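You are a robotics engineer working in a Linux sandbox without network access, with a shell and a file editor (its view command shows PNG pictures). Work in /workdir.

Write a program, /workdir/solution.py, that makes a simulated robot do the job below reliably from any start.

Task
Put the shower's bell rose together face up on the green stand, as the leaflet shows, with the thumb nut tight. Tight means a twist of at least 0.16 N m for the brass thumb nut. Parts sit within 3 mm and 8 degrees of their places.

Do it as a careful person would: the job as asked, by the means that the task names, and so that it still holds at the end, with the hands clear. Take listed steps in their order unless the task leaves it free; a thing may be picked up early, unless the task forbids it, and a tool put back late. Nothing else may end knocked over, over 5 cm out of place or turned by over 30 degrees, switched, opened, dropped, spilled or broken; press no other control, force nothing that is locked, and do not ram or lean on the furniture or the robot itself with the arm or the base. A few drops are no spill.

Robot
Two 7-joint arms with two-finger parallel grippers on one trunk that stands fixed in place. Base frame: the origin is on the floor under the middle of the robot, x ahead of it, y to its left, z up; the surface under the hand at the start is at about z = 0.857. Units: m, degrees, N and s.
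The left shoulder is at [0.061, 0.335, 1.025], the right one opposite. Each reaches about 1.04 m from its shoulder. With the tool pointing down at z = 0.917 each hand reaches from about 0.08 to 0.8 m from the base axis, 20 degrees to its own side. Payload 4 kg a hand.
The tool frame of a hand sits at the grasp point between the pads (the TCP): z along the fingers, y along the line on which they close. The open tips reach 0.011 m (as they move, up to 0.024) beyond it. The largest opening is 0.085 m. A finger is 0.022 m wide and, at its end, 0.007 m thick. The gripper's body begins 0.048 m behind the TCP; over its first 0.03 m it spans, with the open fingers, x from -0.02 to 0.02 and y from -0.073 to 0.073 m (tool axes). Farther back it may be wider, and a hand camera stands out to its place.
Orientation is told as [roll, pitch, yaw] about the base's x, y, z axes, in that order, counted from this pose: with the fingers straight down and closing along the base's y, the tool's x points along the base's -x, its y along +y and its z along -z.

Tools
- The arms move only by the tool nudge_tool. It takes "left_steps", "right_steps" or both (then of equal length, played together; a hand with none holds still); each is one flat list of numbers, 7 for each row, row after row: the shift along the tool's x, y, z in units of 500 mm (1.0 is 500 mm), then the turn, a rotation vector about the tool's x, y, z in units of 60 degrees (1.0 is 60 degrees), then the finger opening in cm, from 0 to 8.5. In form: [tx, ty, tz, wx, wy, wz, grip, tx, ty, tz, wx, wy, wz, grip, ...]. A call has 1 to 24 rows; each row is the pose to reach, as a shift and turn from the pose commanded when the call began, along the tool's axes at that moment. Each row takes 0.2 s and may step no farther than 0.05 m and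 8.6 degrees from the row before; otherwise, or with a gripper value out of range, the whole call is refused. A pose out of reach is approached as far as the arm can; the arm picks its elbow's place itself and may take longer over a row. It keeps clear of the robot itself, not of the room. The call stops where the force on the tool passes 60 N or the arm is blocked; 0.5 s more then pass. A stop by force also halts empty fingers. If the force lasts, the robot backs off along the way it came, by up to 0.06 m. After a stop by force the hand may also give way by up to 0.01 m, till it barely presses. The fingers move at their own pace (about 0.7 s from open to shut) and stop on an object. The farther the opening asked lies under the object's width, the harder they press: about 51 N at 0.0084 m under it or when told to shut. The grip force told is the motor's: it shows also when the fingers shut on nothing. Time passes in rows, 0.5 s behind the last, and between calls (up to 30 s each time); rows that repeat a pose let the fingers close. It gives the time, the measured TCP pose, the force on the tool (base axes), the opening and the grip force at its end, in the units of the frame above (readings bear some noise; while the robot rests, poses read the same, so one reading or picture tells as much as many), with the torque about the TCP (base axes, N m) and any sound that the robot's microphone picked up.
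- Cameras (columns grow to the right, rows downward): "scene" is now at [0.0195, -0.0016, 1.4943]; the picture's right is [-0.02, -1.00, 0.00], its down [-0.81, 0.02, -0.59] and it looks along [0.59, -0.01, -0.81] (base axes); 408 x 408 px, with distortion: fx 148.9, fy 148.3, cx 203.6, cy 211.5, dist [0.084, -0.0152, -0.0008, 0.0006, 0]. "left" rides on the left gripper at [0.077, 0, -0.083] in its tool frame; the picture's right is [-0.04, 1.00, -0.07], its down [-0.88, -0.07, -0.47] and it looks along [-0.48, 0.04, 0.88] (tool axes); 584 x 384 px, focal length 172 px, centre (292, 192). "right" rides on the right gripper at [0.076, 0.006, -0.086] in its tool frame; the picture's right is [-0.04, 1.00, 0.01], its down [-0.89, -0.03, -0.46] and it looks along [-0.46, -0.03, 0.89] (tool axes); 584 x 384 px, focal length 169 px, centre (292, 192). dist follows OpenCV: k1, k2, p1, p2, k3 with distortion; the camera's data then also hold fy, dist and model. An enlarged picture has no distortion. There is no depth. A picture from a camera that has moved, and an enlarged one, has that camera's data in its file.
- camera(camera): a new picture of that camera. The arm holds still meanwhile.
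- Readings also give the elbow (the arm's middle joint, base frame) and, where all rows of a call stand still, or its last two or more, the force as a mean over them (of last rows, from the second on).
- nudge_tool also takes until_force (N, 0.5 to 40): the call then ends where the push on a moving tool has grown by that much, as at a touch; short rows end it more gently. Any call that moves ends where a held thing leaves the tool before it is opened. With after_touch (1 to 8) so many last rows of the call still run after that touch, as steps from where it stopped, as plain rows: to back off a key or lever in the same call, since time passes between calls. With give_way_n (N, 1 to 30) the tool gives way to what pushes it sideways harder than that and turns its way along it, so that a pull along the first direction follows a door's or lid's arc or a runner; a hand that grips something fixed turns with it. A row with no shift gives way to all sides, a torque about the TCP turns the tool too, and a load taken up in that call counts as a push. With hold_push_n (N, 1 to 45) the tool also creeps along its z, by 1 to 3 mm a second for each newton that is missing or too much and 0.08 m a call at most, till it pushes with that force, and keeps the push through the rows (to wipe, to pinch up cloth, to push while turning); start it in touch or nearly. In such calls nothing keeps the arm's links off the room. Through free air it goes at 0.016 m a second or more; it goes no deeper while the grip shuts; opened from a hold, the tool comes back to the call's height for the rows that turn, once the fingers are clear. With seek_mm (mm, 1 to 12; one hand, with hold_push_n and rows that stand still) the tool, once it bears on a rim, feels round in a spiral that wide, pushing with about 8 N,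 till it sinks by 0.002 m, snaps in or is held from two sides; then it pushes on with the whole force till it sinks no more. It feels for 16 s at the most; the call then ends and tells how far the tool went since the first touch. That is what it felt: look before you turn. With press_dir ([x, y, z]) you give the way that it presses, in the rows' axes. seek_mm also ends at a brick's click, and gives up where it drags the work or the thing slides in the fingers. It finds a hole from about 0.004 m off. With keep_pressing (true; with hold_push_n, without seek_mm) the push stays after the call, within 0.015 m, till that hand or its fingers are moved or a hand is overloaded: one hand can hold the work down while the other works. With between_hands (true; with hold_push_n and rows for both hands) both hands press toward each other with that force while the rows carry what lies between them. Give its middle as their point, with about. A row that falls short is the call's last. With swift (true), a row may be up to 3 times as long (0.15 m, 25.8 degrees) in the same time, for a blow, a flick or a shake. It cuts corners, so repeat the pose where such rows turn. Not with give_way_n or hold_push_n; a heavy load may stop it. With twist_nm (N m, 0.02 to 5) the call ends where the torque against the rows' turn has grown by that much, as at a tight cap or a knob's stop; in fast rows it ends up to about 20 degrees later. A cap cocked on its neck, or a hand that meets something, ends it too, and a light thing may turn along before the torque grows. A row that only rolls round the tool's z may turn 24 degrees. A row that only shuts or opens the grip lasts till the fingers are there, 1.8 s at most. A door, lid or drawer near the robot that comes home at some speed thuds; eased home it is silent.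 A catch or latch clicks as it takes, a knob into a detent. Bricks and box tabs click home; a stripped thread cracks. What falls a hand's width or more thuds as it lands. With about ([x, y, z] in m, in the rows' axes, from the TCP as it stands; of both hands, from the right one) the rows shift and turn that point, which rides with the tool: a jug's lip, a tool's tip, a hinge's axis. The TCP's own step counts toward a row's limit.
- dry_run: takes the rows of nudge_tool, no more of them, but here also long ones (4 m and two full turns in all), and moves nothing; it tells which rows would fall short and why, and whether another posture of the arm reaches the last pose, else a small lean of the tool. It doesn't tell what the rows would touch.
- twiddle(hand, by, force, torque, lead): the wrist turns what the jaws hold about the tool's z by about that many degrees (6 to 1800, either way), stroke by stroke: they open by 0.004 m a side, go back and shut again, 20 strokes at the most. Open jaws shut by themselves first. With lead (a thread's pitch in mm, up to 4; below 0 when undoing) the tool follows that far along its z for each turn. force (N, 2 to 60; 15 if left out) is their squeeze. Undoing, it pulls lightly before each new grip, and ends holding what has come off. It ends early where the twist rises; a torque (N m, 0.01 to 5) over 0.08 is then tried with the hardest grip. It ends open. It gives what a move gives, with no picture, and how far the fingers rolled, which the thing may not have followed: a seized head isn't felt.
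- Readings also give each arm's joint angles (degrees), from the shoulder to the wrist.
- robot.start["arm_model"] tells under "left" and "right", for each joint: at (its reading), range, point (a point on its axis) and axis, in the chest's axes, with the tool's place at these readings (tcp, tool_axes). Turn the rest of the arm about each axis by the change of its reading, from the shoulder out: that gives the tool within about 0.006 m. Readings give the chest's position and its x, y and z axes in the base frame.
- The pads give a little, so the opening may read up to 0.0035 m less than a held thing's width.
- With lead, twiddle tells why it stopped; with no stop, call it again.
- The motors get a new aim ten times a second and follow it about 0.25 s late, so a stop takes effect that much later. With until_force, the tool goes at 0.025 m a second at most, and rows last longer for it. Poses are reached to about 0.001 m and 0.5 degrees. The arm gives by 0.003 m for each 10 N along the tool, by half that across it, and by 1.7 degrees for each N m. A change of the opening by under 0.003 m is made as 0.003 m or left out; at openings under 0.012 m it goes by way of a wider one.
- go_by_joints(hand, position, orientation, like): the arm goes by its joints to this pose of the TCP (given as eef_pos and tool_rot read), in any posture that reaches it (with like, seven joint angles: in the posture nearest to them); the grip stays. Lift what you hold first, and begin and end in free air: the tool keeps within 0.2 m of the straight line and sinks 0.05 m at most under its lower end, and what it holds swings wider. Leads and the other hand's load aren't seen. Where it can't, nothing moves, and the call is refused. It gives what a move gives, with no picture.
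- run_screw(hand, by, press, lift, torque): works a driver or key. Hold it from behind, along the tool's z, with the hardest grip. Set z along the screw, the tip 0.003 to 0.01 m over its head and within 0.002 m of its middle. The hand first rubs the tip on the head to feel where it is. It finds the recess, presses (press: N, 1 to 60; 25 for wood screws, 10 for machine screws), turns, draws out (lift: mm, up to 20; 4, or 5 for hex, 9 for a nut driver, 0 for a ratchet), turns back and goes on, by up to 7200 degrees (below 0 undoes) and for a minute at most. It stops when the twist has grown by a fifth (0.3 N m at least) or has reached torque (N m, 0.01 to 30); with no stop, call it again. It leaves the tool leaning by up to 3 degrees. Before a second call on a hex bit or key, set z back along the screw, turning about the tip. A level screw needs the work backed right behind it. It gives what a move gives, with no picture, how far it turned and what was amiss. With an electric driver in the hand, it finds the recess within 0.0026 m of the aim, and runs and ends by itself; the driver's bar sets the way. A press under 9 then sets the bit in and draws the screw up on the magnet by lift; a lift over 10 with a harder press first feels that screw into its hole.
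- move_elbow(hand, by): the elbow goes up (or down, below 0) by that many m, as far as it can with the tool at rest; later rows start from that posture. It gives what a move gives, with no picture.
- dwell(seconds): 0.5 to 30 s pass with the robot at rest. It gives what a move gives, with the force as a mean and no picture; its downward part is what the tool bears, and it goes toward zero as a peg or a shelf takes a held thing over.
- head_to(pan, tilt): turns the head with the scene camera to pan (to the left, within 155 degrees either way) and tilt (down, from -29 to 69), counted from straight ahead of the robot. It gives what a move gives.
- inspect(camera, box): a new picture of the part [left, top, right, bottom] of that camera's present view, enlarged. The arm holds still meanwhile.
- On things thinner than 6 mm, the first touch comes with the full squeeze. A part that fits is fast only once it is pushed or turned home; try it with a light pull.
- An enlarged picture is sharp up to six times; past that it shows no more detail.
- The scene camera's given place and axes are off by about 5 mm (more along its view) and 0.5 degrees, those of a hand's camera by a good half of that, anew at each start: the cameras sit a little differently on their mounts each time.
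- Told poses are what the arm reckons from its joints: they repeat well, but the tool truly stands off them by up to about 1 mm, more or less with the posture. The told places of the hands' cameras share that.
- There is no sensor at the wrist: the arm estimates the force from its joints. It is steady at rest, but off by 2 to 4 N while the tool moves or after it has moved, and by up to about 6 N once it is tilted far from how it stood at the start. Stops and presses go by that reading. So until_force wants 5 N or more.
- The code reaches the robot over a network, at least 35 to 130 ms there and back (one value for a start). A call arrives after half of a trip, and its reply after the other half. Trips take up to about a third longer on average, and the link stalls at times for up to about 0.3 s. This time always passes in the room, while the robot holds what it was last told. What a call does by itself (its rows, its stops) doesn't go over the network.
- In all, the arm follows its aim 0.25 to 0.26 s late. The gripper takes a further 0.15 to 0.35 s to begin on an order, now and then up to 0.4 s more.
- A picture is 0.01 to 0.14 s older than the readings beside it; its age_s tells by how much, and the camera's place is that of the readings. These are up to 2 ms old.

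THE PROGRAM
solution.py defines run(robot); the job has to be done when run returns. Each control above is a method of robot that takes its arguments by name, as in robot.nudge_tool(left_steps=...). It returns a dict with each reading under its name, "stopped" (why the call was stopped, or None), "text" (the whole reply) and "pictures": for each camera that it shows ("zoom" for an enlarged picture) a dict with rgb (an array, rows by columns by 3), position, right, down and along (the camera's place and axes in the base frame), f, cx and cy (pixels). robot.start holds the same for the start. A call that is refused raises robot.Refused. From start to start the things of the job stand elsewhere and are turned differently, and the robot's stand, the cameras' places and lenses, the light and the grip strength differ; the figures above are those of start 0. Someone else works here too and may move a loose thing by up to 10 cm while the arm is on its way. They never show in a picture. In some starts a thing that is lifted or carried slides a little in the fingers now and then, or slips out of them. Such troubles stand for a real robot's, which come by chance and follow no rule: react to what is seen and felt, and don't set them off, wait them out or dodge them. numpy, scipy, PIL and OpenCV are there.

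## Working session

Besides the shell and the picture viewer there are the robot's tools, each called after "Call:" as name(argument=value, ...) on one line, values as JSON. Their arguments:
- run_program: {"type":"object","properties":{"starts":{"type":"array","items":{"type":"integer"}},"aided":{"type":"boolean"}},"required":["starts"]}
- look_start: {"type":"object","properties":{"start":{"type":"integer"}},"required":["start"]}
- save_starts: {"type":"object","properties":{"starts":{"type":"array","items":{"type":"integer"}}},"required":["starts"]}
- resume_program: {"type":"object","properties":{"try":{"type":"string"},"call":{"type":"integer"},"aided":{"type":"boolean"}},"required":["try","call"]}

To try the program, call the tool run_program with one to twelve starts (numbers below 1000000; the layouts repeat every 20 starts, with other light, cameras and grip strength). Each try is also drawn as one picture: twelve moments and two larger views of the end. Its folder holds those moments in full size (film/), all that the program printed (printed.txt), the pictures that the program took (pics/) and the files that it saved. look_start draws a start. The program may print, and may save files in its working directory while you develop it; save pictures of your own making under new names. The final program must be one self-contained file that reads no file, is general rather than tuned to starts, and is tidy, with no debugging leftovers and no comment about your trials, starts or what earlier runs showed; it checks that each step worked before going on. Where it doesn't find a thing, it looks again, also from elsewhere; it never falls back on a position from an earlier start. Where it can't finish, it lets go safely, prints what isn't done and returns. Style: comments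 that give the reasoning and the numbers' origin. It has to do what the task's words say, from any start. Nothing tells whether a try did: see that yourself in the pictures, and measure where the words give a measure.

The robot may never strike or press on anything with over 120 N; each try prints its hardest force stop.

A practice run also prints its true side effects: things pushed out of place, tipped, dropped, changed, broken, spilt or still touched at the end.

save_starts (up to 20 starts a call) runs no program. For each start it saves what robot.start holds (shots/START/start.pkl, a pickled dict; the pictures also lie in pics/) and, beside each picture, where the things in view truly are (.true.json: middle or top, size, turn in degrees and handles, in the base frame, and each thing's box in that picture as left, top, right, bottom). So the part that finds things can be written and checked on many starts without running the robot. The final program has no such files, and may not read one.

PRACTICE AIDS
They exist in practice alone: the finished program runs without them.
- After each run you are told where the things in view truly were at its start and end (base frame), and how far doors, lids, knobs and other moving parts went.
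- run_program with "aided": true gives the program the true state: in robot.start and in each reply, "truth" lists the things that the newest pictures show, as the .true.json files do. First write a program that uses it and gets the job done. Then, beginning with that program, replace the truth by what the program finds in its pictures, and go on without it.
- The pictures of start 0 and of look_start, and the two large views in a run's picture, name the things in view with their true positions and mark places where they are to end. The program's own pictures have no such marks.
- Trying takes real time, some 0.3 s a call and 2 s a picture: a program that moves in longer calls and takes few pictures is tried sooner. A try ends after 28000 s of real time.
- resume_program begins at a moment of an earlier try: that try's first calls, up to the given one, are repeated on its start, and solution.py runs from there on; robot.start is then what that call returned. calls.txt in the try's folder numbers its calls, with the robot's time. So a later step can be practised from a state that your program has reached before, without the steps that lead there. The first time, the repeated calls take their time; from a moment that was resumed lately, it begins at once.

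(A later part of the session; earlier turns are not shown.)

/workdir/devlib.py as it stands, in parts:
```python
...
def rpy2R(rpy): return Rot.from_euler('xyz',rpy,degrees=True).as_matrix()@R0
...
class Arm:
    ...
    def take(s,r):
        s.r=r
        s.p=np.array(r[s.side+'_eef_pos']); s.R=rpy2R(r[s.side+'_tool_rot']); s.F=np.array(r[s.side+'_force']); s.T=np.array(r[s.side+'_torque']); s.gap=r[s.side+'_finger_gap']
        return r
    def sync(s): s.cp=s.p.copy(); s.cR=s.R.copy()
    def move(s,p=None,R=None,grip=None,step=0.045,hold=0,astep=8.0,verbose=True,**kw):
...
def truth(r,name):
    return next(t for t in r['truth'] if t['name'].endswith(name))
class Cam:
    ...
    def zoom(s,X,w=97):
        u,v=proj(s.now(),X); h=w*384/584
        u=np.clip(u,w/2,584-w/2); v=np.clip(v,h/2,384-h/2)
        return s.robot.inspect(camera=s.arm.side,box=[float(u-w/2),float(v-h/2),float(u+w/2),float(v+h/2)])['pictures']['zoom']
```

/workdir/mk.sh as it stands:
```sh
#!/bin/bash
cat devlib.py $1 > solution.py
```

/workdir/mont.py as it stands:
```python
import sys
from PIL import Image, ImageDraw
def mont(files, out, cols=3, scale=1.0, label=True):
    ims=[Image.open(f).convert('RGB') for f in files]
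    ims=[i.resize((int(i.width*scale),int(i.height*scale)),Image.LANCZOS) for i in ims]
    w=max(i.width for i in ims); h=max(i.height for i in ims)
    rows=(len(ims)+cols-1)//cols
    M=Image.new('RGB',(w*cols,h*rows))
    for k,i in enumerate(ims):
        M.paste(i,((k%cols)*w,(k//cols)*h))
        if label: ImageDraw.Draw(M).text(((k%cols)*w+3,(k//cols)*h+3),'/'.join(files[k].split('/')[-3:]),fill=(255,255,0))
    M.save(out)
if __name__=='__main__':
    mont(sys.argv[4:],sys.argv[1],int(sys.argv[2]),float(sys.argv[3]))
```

View /tmp/m.png

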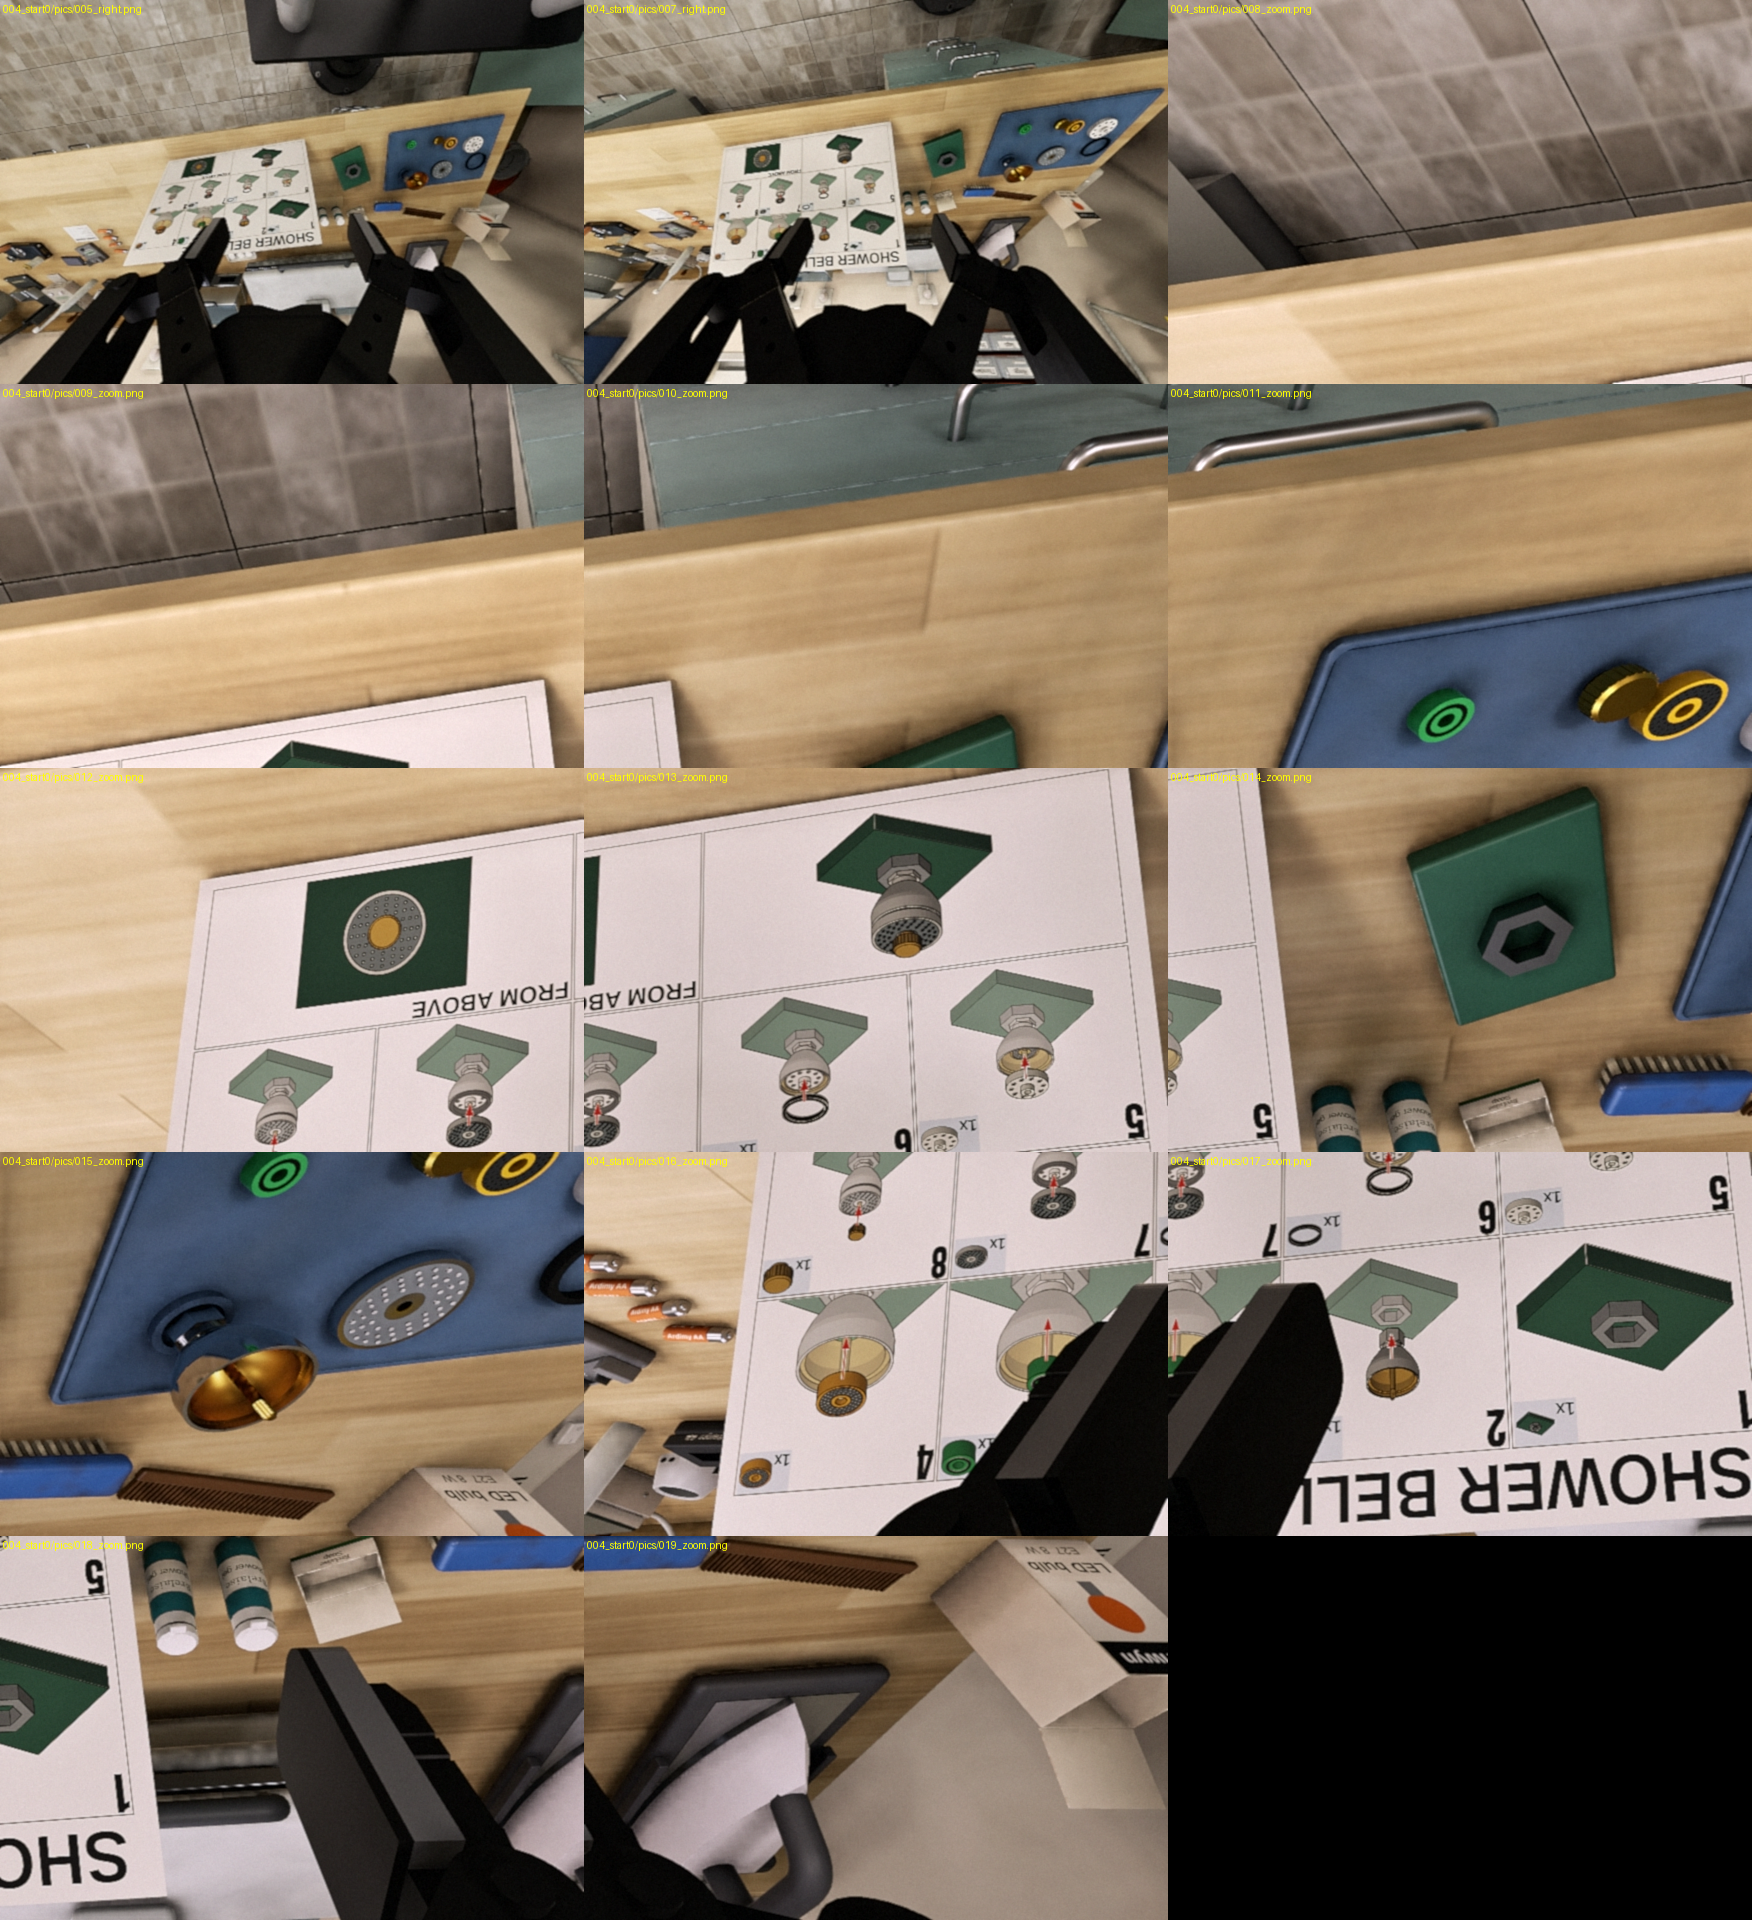

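```bash
cd /workdir; cat > e2.py <<'EOF'
def run(robot):
    L=Arm(robot,'left'); A=Arm(robot,'right'); C=Cam(robot,A); CL=Cam(robot,L)
    L.move([0.42,0.33,1.12])
    A.move([0.36,-0.3,1.2],rpy2R([0,0,-40]))
    A.move([0.38,-0.48,1.14],rpy2R([0,-30,-30]))
    robot.camera(camera='right')
    for X in ([0.5,-0.38,1.06],[0.51,-0.47,1.06],[0.52,-0.56,1.06],[0.53,-0.65,1.06],[0.47,-0.38,0.99],[0.48,-0.47,0.99],[0.49,-0.56,0.99],[0.5,-0.65,0.99],[0.44,-0.43,0.91]):
        C.zoom(X,150)
    A.move([0.36,-0.3,1.2],rpy2R([0,0,-40]))
    L.move([0.42,0.33,1.1],rpy2R([0,0,0]))
    print(robot.go_by_joints(hand='left',position=[0.42,0.33,1.05],orientation=[0,-55,-80])['text'])
    L.take(robot.dwell(seconds=0.5)); L.sync()
    L.move([0.42,0.28,0.94])
    robot.camera(camera='left')
    for n in ('bell','limiter','screen','disc','gasket','plate','nut','stand'):
        CL.zoom(truth(robot.start,n)['centre'])
EOF
./mk.sh e2.py
```

```text
(no output)
```

Call:
run_program(starts=[0], aided=true)

```text
start 0: the program ran to its end; ended at 23 s after 27 calls; force stops 0; side effects: none; picture: runs/005_start0/film.png
truly, at the start (base frame, m): green holding stand middle [0.469, -0.172, 0.873], turned -157.0 degrees; chrome bell middle [0.492, -0.001, 0.903], turned 131.0 degrees; green flow limiter middle [0.401, -0.011, 0.868], turned -156.0 degrees; yellow grit screen middle [0.401, 0.099, 0.867], turned 52.0 degrees; white spreader disc middle [0.408, 0.166, 0.87], turned -47.0 degrees; black rubber gasket middle [0.46, 0.197, 0.866], turned 100.0 degrees; grey nozzle plate middle [0.481, 0.104, 0.867], turned 40.0 degrees; brass thumb nut middle [0.391, 0.061, 0.871], turned 31.0 degrees; blue parts board middle [0.442, 0.084, 0.863], turned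 -83.0 degrees; comb middle [0.65, 0.108, 0.86], turned -102.0 degrees; empty bulb box middle [0.675, 0.253, 0.935], turned -94.0 degrees; nail brush middle [0.604, -0.037, 0.872], turned 90.0 degrees; mini shower gel bottle flip top middle [0.619, -0.208, 0.931], turned to -0.0 degrees (shut 0.0, open 150.0); mini shower gel bottle flip top middle [0.62, -0.257, 0.931], turned to -0.0 degrees (shut 0.0, open 150.0); empty soap pack middle [0.642, -0.133, 0.878], turned -65.0 degrees; mini shower gel bottle flip top middle [0.626, -0.307, 0.931], turned to -0.0 degrees (shut 0.0, open 150.0)
truly, at the end (base frame, m): green holding stand middle [0.469, -0.172, 0.873], turned -157.0 degrees; chrome bell middle [0.492, -0.001, 0.903], turned 131.0 degrees; green flow limiter middle [0.401, -0.011, 0.868], turned -156.0 degrees; yellow grit screen middle [0.401, 0.099, 0.867], turned 52.0 degrees; white spreader disc middle [0.408, 0.166, 0.87], turned -47.0 degrees; black rubber gasket middle [0.46, 0.197, 0.866], turned 100.0 degrees; grey nozzle plate middle [0.481, 0.104, 0.867], turned 40.0 degrees; brass thumb nut middle [0.391, 0.061, 0.871], turned 31.0 degrees; blue parts board middle [0.442, 0.084, 0.863], turned -83.0 degrees; empty bulb box middle [0.675, 0.253, 0.935], turned -94.0 degrees; comb middle [0.65, 0.108, 0.86], turned -102.0 degrees; bell rose leaflet middle [0.492, -0.513, 0.99], turned -83.0 degrees; nail brush middle [0.604, -0.037, 0.872], turned 90.0 degrees; mini shower gel bottle flip top middle [0.62, -0.257, 0.931], turned to -0.0 degrees (shut 0.0, open 150.0); mini shower gel bottle flip top middle [0.626, -0.307, 0.931], turned to -0.0 degrees (shut 0.0, open 150.0); mini shower gel bottle flip top middle [0.619, -0.208, 0.931],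 turned to -0.0 degrees (shut 0.0, open 150.0)
truly, parts that move: mini shower gel bottle flip top turns from 0 (shut) to 150 (open) degrees: -0 at the start, -0 to -0 on the way, -0 at the end; mini shower gel bottle flip top turns from 0 (shut) to 150 (open) degrees: -0 at the start, -0 to -0 on the way, -0 at the end; mini shower gel bottle flip top turns from 0 (shut) to 150 (open) degrees: -0 at the start, -0 to -0 on the way, -0 at the end; mini shower gel bottle flip top turns from 0 (shut) to 150 (open) degrees: -0 at the start, -0 to -0 on the way, -0 at the end; left top bench drawer slides from 0 (shut) to 400 (open) mm: 0 at the start, 0 to 0 on the way, 0 at the end
left t 2.0 cmd [0.42 0.33 1.12] at [0.4193 0.3299 1.1203] [-0.1, 0.0, 0.0] F [ 1.1 -1.1 -0.8] T [0.12 0.14 0.02] gap 0.0852 0.1 stop None []
right t 3.7 cmd [ 0.36 -0.3   1.2 ] at [ 0.3597 -0.3002  1.2005] [0.0, 0.0, -40.1] F [-2.1  0.3  0.4] T [-0.12  0.04 -0.27] gap 0.0852 0.0 stop None []
right t 5.3 cmd [ 0.38 -0.48  1.14] at [ 0.3802 -0.4793  1.1392] [0.3, -29.8, -29.9] F [-0.4  2.5  1.3] T [-0.46  0.46 -0.04] gap 0.0852 0.0 stop None []
right t 7.5 cmd [ 0.36 -0.3   1.2 ] at [ 0.3594 -0.2995  1.201 ] [0.1, -0.4, -39.8] F [-0.8  1.3  0.6] T [-0.09 -0.2  -0.13] gap 0.0852 0.0 stop None []
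left t 8.3 cmd [0.42 0.33 1.1 ] at [0.4199 0.3299 1.0996] [-0.1, 0.1, 0.0] F [2.4 0.3 0.2] T [-0.16  0.3   0.04] gap 0.0852 0.1 stop None []
t: 20.0
left_eef_pos: [0.4199, 0.33, 1.0497]
left_tool_rot: [-0.1, -54.9, -80.1]
left_force: [-0.1, -0.6, -0.5]
left_torque: [-0.06, -0.09, 0.08]
left_finger_gap: 0.0852
left_grip_force: 0.0
left_joint angles: [-31.3, 21.2, 9.5, 106.1, -47.7, 90.6, -42.1]
left_elbow: [0.188, 0.414, 1.4169]
right_eef_pos: [0.36, -0.2997, 1.1998]
right_tool_rot: [0.1, 0.0, -39.9]
right_force: [-1.9, 1.5, 0.4]
right_torque: [-0.11, -0.24, -0.25]
right_finger_gap: 0.0852
right_grip_force: 0.0
right_joint angles: [16.9, -1.2, 11.1, 79.5, 0.2, 101.7, 134.3]
right_elbow: [0.054, -0.3381, 1.4451]
chest position: [-0.0002, -0.0, 1.0249]
chest axes: [[1.0, 0.0, 0.0], [0.0, 1.0, 0.0], [0.0, 0.0, 1.0]]
head pan, tilt: [-1.2, 53.7]
left t 22.4 cmd [0.42 0.28 0.94] at [0.4202 0.2796 0.9402] [-0.1, -55.0, -80.2] F [ 1.7 -1.7 -2.1] T [-0.19  0.03  0.  ] gap 0.0852 0.1 stop None []
```

```bash
cd /workdir; python3 - <<'EOF'
from PIL import Image
import glob
from mont import mont
fs=sorted(glob.glob('runs/005_start0/pics/*_zoom.png'))
import os
os.makedirs('/tmp/r/x',exist_ok=True)
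out=[]
for f in fs:
    o='/tmp/r/x/'+os.path.basename(f); Image.open(f).rotate(180).save(o); out.append(o)
mont(out[:9],'/tmp/m.png',3); mont(out[9:],'/tmp/m2.png',3)
EOF
```

```text
(no output)
```

View /tmp/m.png

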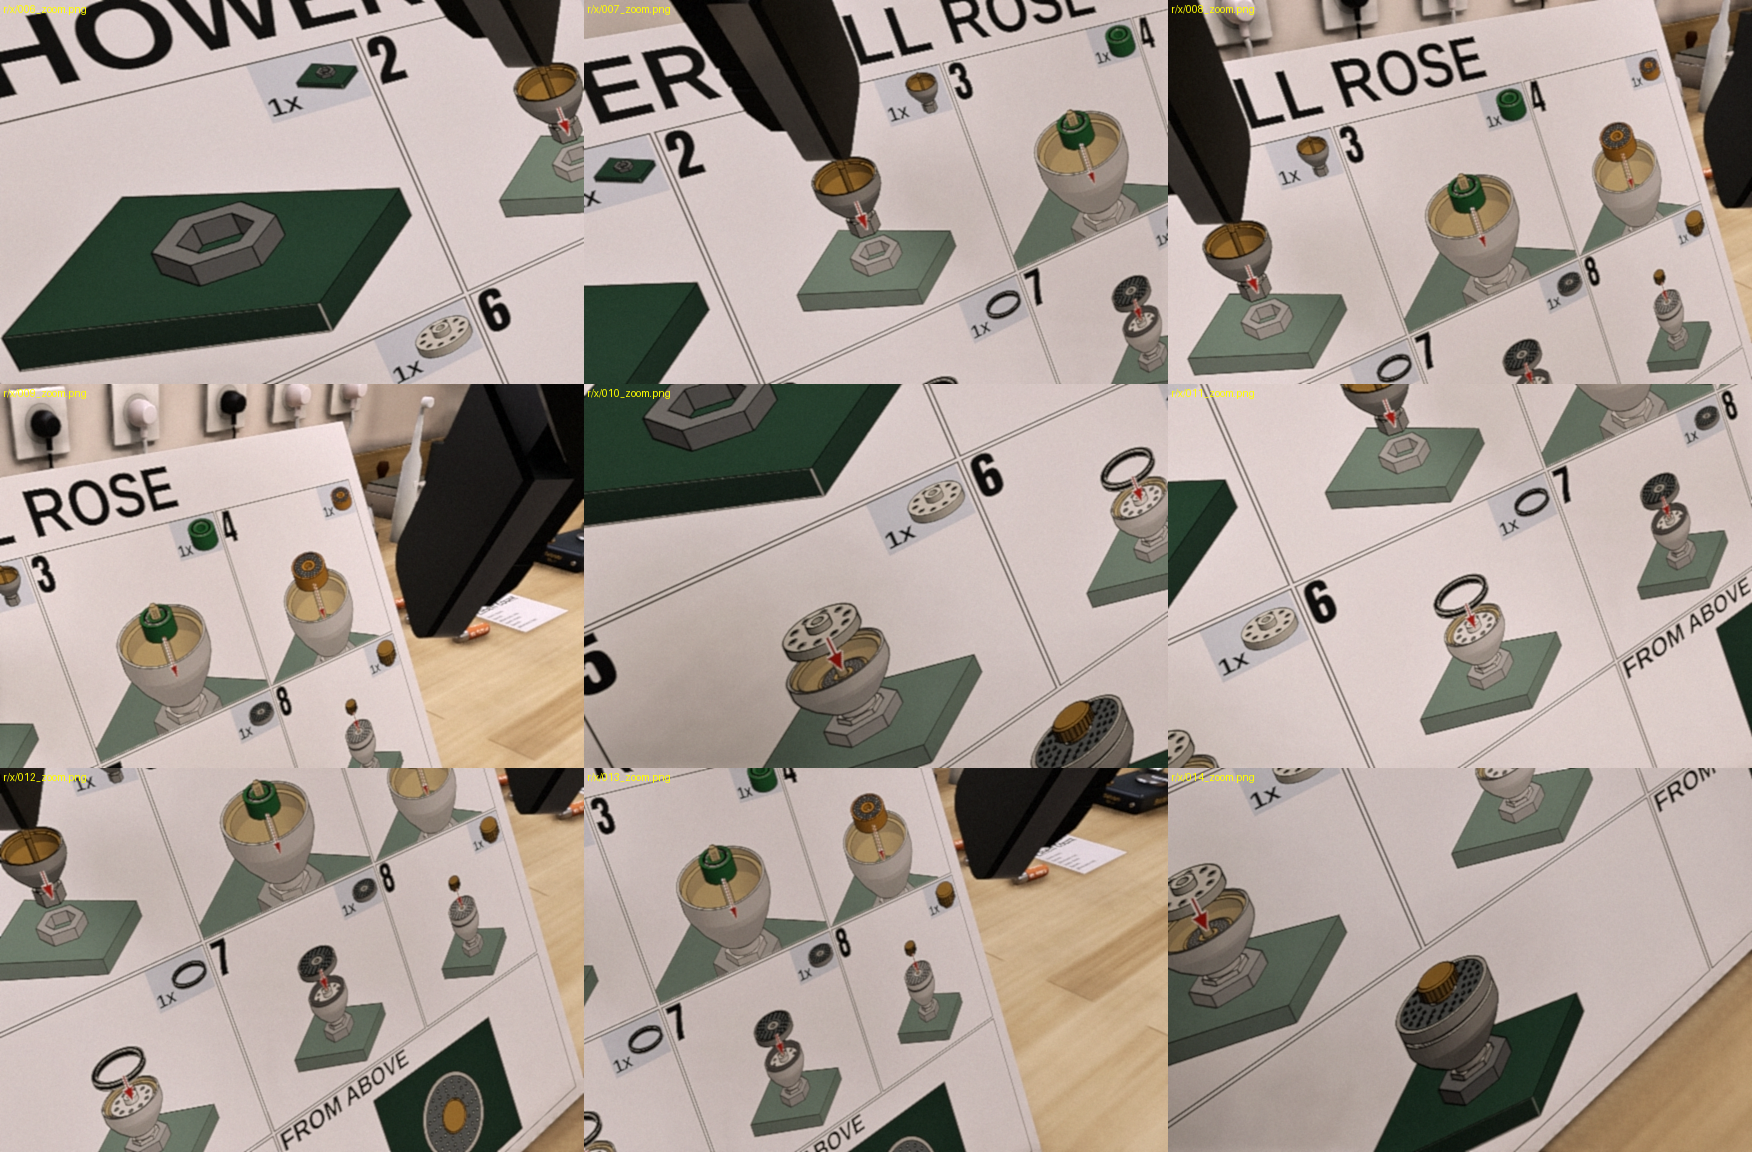

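View /tmp/m2.png

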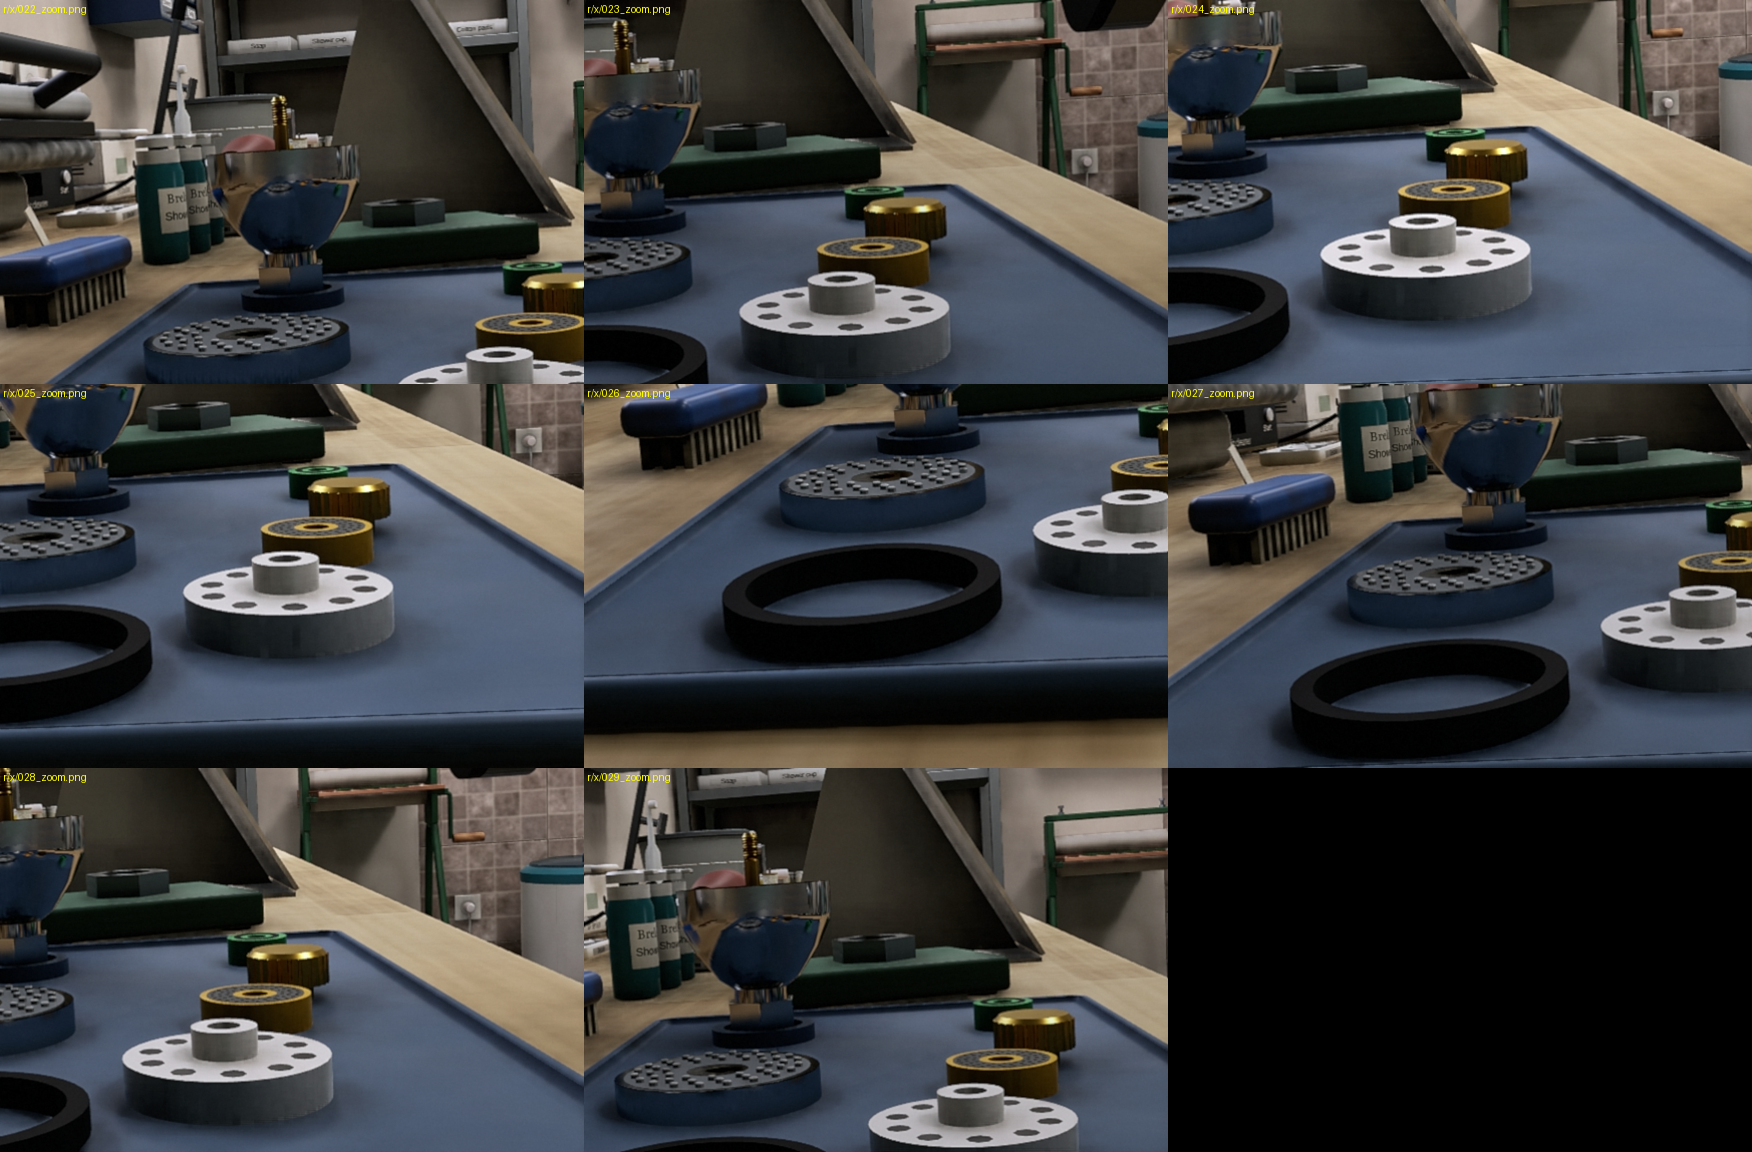

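```bash
cd /workdir; cat > kin.py <<'EOF'
import numpy as np, pickle
from devlib import *
st=pickle.load(open('shots/0/start.pkl','rb'))
def fk(m,q):
    R=np.eye(3); t=np.zeros(3); ax=[];pt=[]
    for a,p,q0,qi in zip(m['axis'],m['point'],m['at'],q):
        a=np.array(a);a=a/np.linalg.norm(a);p=np.array(p)
        ax.append(R@a); pt.append(R@p+t)
        Ri=Rot.from_rotvec(a*np.radians(qi-q0)).as_matrix()
        t=R@(p-Ri@p)+t; R=R@Ri
    return R@np.array(m['tcp'])+t+[0,0,1.025], R@np.array(m['tool_axes']).T, np.array(ax), np.array(pt)+[0,0,1.025]
def ik(m,p,Rg,q):
    q=np.array(q,float)
    for i in range(200):
        x,R,ax,pt=fk(m,q)
        e=np.r_[p-x,Rot.from_matrix(Rg@R.T).as_rotvec()]
        if np.linalg.norm(e)<1e-5: break
        J=np.r_[np.cross(ax,x-pt).T,ax.T]; J[:,2]*=0
        q+=np.degrees(np.clip(np.linalg.lstsq(J,e,rcond=None)[0],-.2,.2))
    return q
if __name__=='__main__':
    m=st['arm_model']['right']
    for p in ([0.33,-0.14,0.95],[0.33,-0.35,0.95],[0.33,-0.35,1.1],[0.33,-0.35,1.2],[0.48,-0.2,0.95],[0.25,-0.22,0.88],[0.25,-0.22,1.0],[0.25,0,0.88],[0.28,0.18,0.88],[0.48,0.2,0.88],[0.48,0.2,1.0],[0.38,-0.05,1.2]):
        print(p, ik(m,np.array(p),rpy2R([0,0,-90]),m['at']).round(0))
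EOF
python3 kin.py
cat > e3.py <<'EOF'
def run(robot):
    L=Arm(robot,'left'); A=Arm(robot,'right'); C=Cam(robot,A)
    L.move([0.36,0.40,1.18],rpy2R([0,0,30]))
    D=[]
    def rec(name,X,w=97):
        p=C.zoom(X,w); D.append(dict(name=name,pic=p,p=A.p.copy(),R=A.R.copy(),q=A.r['right_joint angles']))
    def settle():
        for i in range(2):
            A.take(robot.dwell(seconds=0.7)); print('   ',((A.p-A.cp)*1000).round(1),A.r['right_tool_rot'],A.F)
    S=np.array(truth(robot.start,'stand')['centre']); S[2]=0.889
    for yaw,dx,h in ((-10,0,0.10),(-90,0,0.10),(-170,0,0.10),(-170,0.06,0.04),(-90,0.06,0.04),(-10,0.06,0.04),(-10,-0.02,0.03),(-90,-0.02,0.03)):
        R=rpy2R([0,0,yaw]); A.move(S+[0,0,h]-R[:,0]*dx,R); settle(); rec('stand',S,130)
    A.move(A.cp+[0,0,0.1])
    for n in ('bell','limiter','nut','screen','disc','gasket','plate'):
        t=truth(robot.start,n); X=np.array(t['centre']); X[2]=t['foot_top_z'][1]
        for yaw,dx,h in ((-10,0.06,0.05),(-10,-0.02,0.04),(-120,0.0,0.04)):
            R=rpy2R([0,0,yaw]); 
            if n!='bell': A.move([A.cp[0],A.cp[1],0.97])
            g=X+[0,0,h]-R[:,0]*dx
            A.move([g[0],g[1],max(g[2],0.97)],R,verbose=False); 
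            if n in('bell','limiter','nut','screen','disc','gasket'): A.move(g)
            settle(); rec(n,X-[0,0,0.02*(n=='bell')],170 if n in('bell','gasket','plate') else 110)
    pickle.dump(D,open('D.pkl','wb'))
EOF
./mk.sh e3.py
```

```text
[0.33, -0.14, 0.95] [ 35.  10.  -0. 115.   0.  55.  55.]
[0.33, -0.35, 0.95] [ -5.   2.  -0. 124.   0.  54.  94.]
[0.33, -0.35, 1.1] [ -5.  -6.  -0. 102.  -0.  84.  95.]
[0.33, -0.35, 1.2] [ -5.  -5.  -0.  83.  -0. 102.  95.]
[0.48, -0.2, 0.95] [17. 23. -0. 96.  0. 61. 73.]
[0.25, -0.22, 0.88] [ 30.   5.  -0. 139.   0.  36.  60.]
[0.25, -0.22, 1.0] [ 29.  -9.  -0. 124.  -0.  65.  60.]
[0.25, 0, 0.88] [ 60.  22.  -0. 113.   0.  44.  30.]
[0.28, 0.18, 0.88] [66. 42. -0. 77.  0. 61. 23.]
[0.48, 0.2, 0.88] [51. 60. -0. 38.  0. 82. 38.]
[0.48, 0.2, 1.0] [ 51.  64.  -0.   7.   0. 109.  38.]
[0.38, -0.05, 1.2] [ 41.  17.  -0.  58.   0. 105.  49.]
```

Call:
run_program(starts=[0], aided=true)

```text
start 0: the program ran to its end; ended at 184 s after 154 calls; force stops 0; side effects: none; picture: runs/006_start0/film.png
truly, at the start (base frame, m): green holding stand middle [0.469, -0.172, 0.873], turned -157.0 degrees; chrome bell middle [0.492, -0.001, 0.903], turned 131.0 degrees; green flow limiter middle [0.401, -0.011, 0.868], turned -156.0 degrees; yellow grit screen middle [0.401, 0.099, 0.867], turned 52.0 degrees; white spreader disc middle [0.408, 0.166, 0.87], turned -47.0 degrees; black rubber gasket middle [0.46, 0.197, 0.866], turned 100.0 degrees; grey nozzle plate middle [0.481, 0.104, 0.867], turned 40.0 degrees; brass thumb nut middle [0.391, 0.061, 0.871], turned 31.0 degrees; blue parts board middle [0.442, 0.084, 0.863], turned -83.0 degrees; comb middle [0.65, 0.108, 0.86], turned -102.0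 degrees; empty bulb box middle [0.675, 0.253, 0.935], turned -94.0 degrees; nail brush middle [0.604, -0.037, 0.872], turned 90.0 degrees; mini shower gel bottle flip top middle [0.619, -0.208, 0.931], turned to -0.0 degrees (shut 0.0, open 150.0); mini shower gel bottle flip top middle [0.62, -0.257, 0.931], turned to -0.0 degrees (shut 0.0, open 150.0); empty soap pack middle [0.642, -0.133, 0.878], turned -65.0 degrees; mini shower gel bottle flip top middle [0.626, -0.307, 0.931], turned to -0.0 degrees (shut 0.0, open 150.0)
truly, at the end (base frame, m): green holding stand middle [0.469, -0.172, 0.873], turned -157.0 degrees; chrome bell middle [0.493, -0.002, 0.903], turned 131.0 degrees; green flow limiter middle [0.401, -0.011, 0.868], turned -156.0 degrees; yellow grit screen middle [0.401, 0.099, 0.867], turned 52.0 degrees; white spreader disc middle [0.408, 0.165, 0.87], turned -47.0 degrees; black rubber gasket middle [0.46, 0.197, 0.866], turned 100.0 degrees; grey nozzle plate middle [0.481, 0.103, 0.867], turned 40.0 degrees; brass thumb nut middle [0.391, 0.061, 0.871], turned 31.0 degrees; blue parts board middle [0.442, 0.083, 0.863], turned -83.0 degrees; comb middle [0.65, 0.108, 0.86], turned -102.0 degrees; nail brush middle [0.604, -0.037, 0.872], turned 90.0 degrees; empty bulb box middle [0.675, 0.253, 0.935], turned -94.0 degrees; empty soap pack middle [0.642, -0.133, 0.878], turned -65.0 degrees; left top bench drawer middle [0.533, -0.013, 0.685], slid to 0.0 (shut 0.0, open 0.4); mini shower gel bottle flip top middle [0.619, -0.208, 0.931], turned to -0.0 degrees (shut 0.0, open 150.0); mini shower gel bottle middle [0.619, -0.208, 0.891], turned -85.0 degrees
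truly, parts that move: mini shower gel bottle flip top turns from 0 (shut) to 150 (open) degrees: -0 at the start, -0 to -0 on the way, -0 at the end; mini shower gel bottle flip top turns from 0 (shut) to 150 (open) degrees: -0 at the start, -0 to -0 on the way, -0 at the end; mini shower gel bottle flip top turns from 0 (shut) to 150 (open) degrees: -0 at the start, -0 to -0 on the way, -0 at the end; left top bench drawer slides from 0 (shut) to 400 (open) mm: 0 at the start, 0 to 0 on the way, 0 at the end; mini shower gel bottle flip top turns from 0 (shut) to 150 (open) degrees: -0 at the start, -0 to -0 on the way, -0 at the end
 -9.9] [ 0.   1.3 -0.7]
right t 136.9 cmd [0.3883 0.1695 0.97  ] at [0.3879 0.17   0.9704] [0.0, -0.1, -9.9] F [-0.6  1.4  0.1] T [-0.32 -0.2  -0.16] gap 0.0852 0.0 stop None []
right t 141.2 cmd [0.408 0.166 0.918] at [0.4076 0.1664 0.9182] [-0.1, 0.1, -119.9] F [-1.2  1.2 -0.9] T [-0.41 -0.22 -0.19] gap 0.0852 0.6 stop None []
    [-0.3  0.3  0. ] [-0.1, 0.1, -119.9] [-1.1  0.9 -1.4]
    [-0.3  0.3  0. ] [-0.1, 0.1, -119.9] [-1.2  0.9 -1.5]
right t 144.8 cmd [0.408 0.166 0.97 ] at [0.4076 0.1662 0.9702] [-0.1, 0.2, -119.9] F [-1.2  1.1  0.2] T [-0.16 -0.17 -0.06] gap 0.0852 0.1 stop None []
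right t 149.4 cmd [0.5191 0.1866 0.92  ] at [0.5184 0.187  0.9205] [0.1, 0.0, -9.8] F [-0.6 -0.1  0.1] T [-0.01 -0.09 -0.25] gap 0.0852 0.1 stop None []
    [-0.4  0.2  0.5] [0.1, 0.0, -9.8] [-0.9  0.   0.4]
    [-0.4  0.2  0.4] [0.1, 0.0, -9.8] [-0.9  0.   0.4]
right t 153.1 cmd [0.5191 0.1866 0.97  ] at [0.5185 0.1864 0.9692] [0.1, 0.0, -9.9] F [-0.9  0.5  0.4] T [-0.06 -0.04 -0.14] gap 0.0852 0.1 stop None []
right t 155.4 cmd [0.4403 0.2005 0.91  ] at [0.4399 0.2014 0.9105] [0.2, 0.0, -9.8] F [-1.3  1.6  1.5] T [-0.36 -0.15 -0.11] gap 0.0852 0.0 stop None []
    [-0.3  0.6  0.5] [0.2, 0.0, -9.8] [-1.3  1.6  1. ]
    [-0.3  0.6  0.4] [0.2, 0.0, -9.8] [-1.2  1.6  1. ]
right t 158.9 cmd [0.4403 0.2005 0.97  ] at [0.4398 0.2005 0.9703] [0.2, -0.1, -9.8] F [0.1 0.5 1. ] T [ 0.08  0.11 -0.12] gap 0.0852 0.0 stop None []
right t 163.4 cmd [0.46  0.197 0.91 ] at [0.46   0.1979 0.9101] [-0.2, 0.1, -119.9] F [-1.1  0.7  1.1] T [-0.12 -0.03  0.02] gap 0.0852 0.1 stop None []
    [0.3 0.6 0.4] [-0.2, 0.1, -119.9] [-0.6  0.8  0.7]
    [0.3 0.6 0.3] [-0.2, 0.1, -119.9] [-0.6  0.8  0.7]
right t 166.9 cmd [0.46  0.197 0.97 ] at [0.4594 0.1969 0.9704] [-0.1, 0.1, -120.0] F [-0.8 -0.3 -1.1] T [ 0.15 -0.09  0.01] gap 0.0852 0.1 stop None []
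    [-0.2  0.4  0.3] [0.2, -0.1, -10.1] [-2.5  1.8  0. ]
    [-0.2  0.4  0.4] [0.2, -0.1, -10.1] [-2.5  1.8  0.1]
right t 173.7 cmd [0.5401 0.0936 0.97  ] at [0.5399 0.094  0.9704] [0.2, -0.1, -10.1] F [-2.6  1.7  0.1] T [-0.22 -0.18 -0.1 ] gap 0.0852 0.0 stop None []
    [-0.   0.2  0.6] [0.2, -0.1, -10.1] [ 1.  -0.3  0.9]
    [-0.   0.2  0.7] [0.2, -0.1, -10.1] [ 0.9 -0.2  1. ]
right t 178.3 cmd [0.4613 0.1075 0.97  ] at [0.4613 0.1077 0.9707] [0.2, -0.1, -10.1] F [ 0.8 -0.3  0.9] T [ 0.01  0.09 -0.07] gap 0.0852 0.0 stop None []
    [ 0.   0.6 -0.2] [-0.2, 0.1, -119.8] [-0.5  0.3  0.1]
    [ 0.   0.6 -0.2] [-0.2, 0.1, -119.8] [-0.4  0.2  0.3]
```

```bash
cd /workdir; ls runs/006_start0; awk 'NR>20 && NR<75' runs/006_start0/printed.txt | cut -c1-170 | grep -v '^   '; python3 mont.py /tmp/m.png 5 0.65 runs/006_start0/pics/*_zoom.png
```

```text
D.pkl
calls.txt
film
film.png
pics
printed.txt
solution.py
right t 38.4 cmd [ 0.469 -0.152  0.919] at [ 0.4695 -0.1515  0.9188] [-0.1, -0.1, -90.1] F [-0.5 -0.4  0.8] T [ 0.14 -0.15  0.14] gap 0.0852 0.1 stop None []
right t 42.1 cmd [ 0.469 -0.152  1.019] at [ 0.469  -0.1518  1.0195] [0.0, 0.0, -90.1] F [-0.4  1.   0.6] T [-0.25 -0.09 -0.31] gap 0.0852 0.0 stop None []
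right t 45.7 cmd [ 0.5511 -0.0114  0.993 ] at [ 0.5504 -0.0108  0.9928] [0.1, 0.0, -9.8] F [-1.1  0.7 -0.2] T [-0.13 -0.14  0.05] gap 0.0852 0.0 stop None []
right t 50.0 cmd [0.4723 0.0025 0.983 ] at [0.472  0.0027 0.9831] [0.2, 0.0, -9.8] F [-1.1 -0.9  0.1] T [ 0.27  0.09 -0.1 ] gap 0.0852 0.0 stop None []
right t 56.7 cmd [ 0.492 -0.001  0.983] at [ 4.922e-01 -7.000e-04  9.830e-01] [0.0, -0.2, -119.9] F [-0.9  0.8  0.4] T [-0.26 -0.05 -0.1 ] gap 0.0852 0.1 stop None []
right t 60.1 cmd [ 0.492 -0.001  0.97 ] at [ 4.924e-01 -6.000e-04  9.706e-01] [0.0, -0.2, -119.9] F [-1.4  0.7 -0.2] T [-0.27 -0.23 -0.03] gap 0.0852 0.0 stop None []
right t 64.4 cmd [ 0.4601 -0.0214  0.923 ] at [ 0.4601 -0.0171  0.9306] [1.2, -0.4, -9.7] F [-3.2  2.1 11.6] T [ 0.58 -0.39  0.1 ] gap 0.086 4.2 stop None []
right t 68.0 cmd [ 0.4601 -0.0214  0.97  ] at [ 0.4597 -0.0216  0.9702] [0.2, -0.1, -10.1] F [-0.1  0.   1.3] T [-0.11  0.02 -0.26] gap 0.0852 0.0 stop None []
right t 69.9 cmd [ 0.3813 -0.0075  0.913 ] at [ 0.3815 -0.0072  0.9125] [0.1, 0.0, -10.1] F [-0.4  0.5 -0.3] T [-0.16  0.02  0.07] gap 0.0852 0.0 stop None []
right t 73.5 cmd [ 0.3813 -0.0075  0.97  ] at [ 0.3813 -0.0077  0.9706] [0.2, -0.1, -10.1] F [-1.5  0.4 -0.5] T [ 0.02 -0.19 -0.34] gap 0.0852 0.1 stop None []
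right t 77.8 cmd [ 0.401 -0.011  0.913] at [ 0.4012 -0.0109  0.9134] [-0.2, 0.1, -119.8] F [-1.   0.2 -0.5] T [ 0.   -0.28 -0.05] gap 0.0852 0.1 stop None []
right t 81.4 cmd [ 0.401 -0.011  0.97 ] at [ 0.4008 -0.0108  0.9709] [-0.2, 0.2, -119.8] F [-0.8  0.5  0.3] T [-0.13 -0.16 -0.24] gap 0.0852 0.1 stop None []
right t 85.5 cmd [0.4501 0.0506 0.928 ] at [0.4503 0.051  0.9289] [0.0, -0.1, -10.1] F [-1.7  2.2  0.4] T [-0.42 -0.12 -0.08] gap 0.0852 0.0 stop None []
right t 88.8 cmd [0.4501 0.0506 0.97  ] at [0.4504 0.0505 0.9708] [0.1, -0.2, -10.1] F [-0.6 -0.1  0.6] T [ 0.    0.08 -0.19] gap 0.0852 0.0 stop None []
right t 90.9 cmd [0.3713 0.0645 0.918 ] at [0.3712 0.065  0.9174] [0.0, -0.1, -10.1] F [-0.6  0.5 -0.1] T [-0.22 -0.06  0.07] gap 0.0852 0.0 stop None []
right t 94.4 cmd [0.3713 0.0645 0.97  ] at [0.3711 0.0647 0.9701] [0.0, -0.1, -10.1] F [-1.3 -1.1 -0.5] T [ 0.05 -0.17 -0.19] gap 0.0852 0.0 stop None []
right t 98.7 cmd [0.391 0.061 0.918] at [0.391  0.0615 0.9186] [0.0, 0.0, -120.0] F [-1.4  1.9  0.7] T [-0.4  -0.35 -0.18] gap 0.0852 0.1 stop None []
right t 102.3 cmd [0.391 0.061 0.97 ] at [0.3907 0.0613 0.9705] [0.1, 0.1, -119.9] F [-1.5 -0.7 -1.4] T [-0.04 -0.3  -0.13] gap 0.0852 0.0 stop None []
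right t 106.6 cmd [0.4601 0.0886 0.922 ] at [0.4603 0.0887 0.9217] [-0.2, 0.0, -10.0] F [-1.5  0.1  0.8] T [-0.19 -0.21 -0.04] gap 0.0852 0.0 stop None []
right t 110.2 cmd [0.4601 0.0886 0.97  ] at [0.4599 0.0884 0.9709] [-0.1, 0.0, -10.0] F [-1.3  1.6 -1.5] T [-0.23 -0.2  -0.11] gap 0.0852 0.0 stop None []
right t 112.1 cmd [0.3813 0.1025 0.912 ] at [0.3812 0.1032 0.9121] [-0.1, 0.0, -10.0] F [-1.3  0.2  1.2] T [-0.07 -0.36 -0.21] gap 0.0852 0.1 stop None []
right t 115.7 cmd [0.3813 0.1025 0.97  ] at [0.3817 0.1022 0.9705] [0.0, 0.0, -10.0] F [-1.6  0.1 -1.3] T [ 0.   -0.26 -0.19] gap 0.0852 0.2 stop None []
right t 120.0 cmd [0.401 0.099 0.912] at [0.4013 0.0995 0.9118] [-0.1, 0.1, -120.0] F [-2.  -0.1  1.1] T [-0.24 -0.19 -0.03] gap 0.0852 0.1 stop None []
right t 123.8 cmd [0.401 0.099 0.97 ] at [0.4013 0.0993 0.9707] [-0.1, 0.2, -120.1] F [-1.6  0.3  0.1] T [-0.2  -0.31  0.01] gap 0.0852 0.0 stop None []
right t 128.0 cmd [0.4671 0.1556 0.928 ] at [0.467  0.1559 0.9275] [-0.1, -0.1, -9.9] F [-0.7  0.8  0.1] T [-0.23 -0.09 -0.01] gap 0.0852 0.1 stop None []
```

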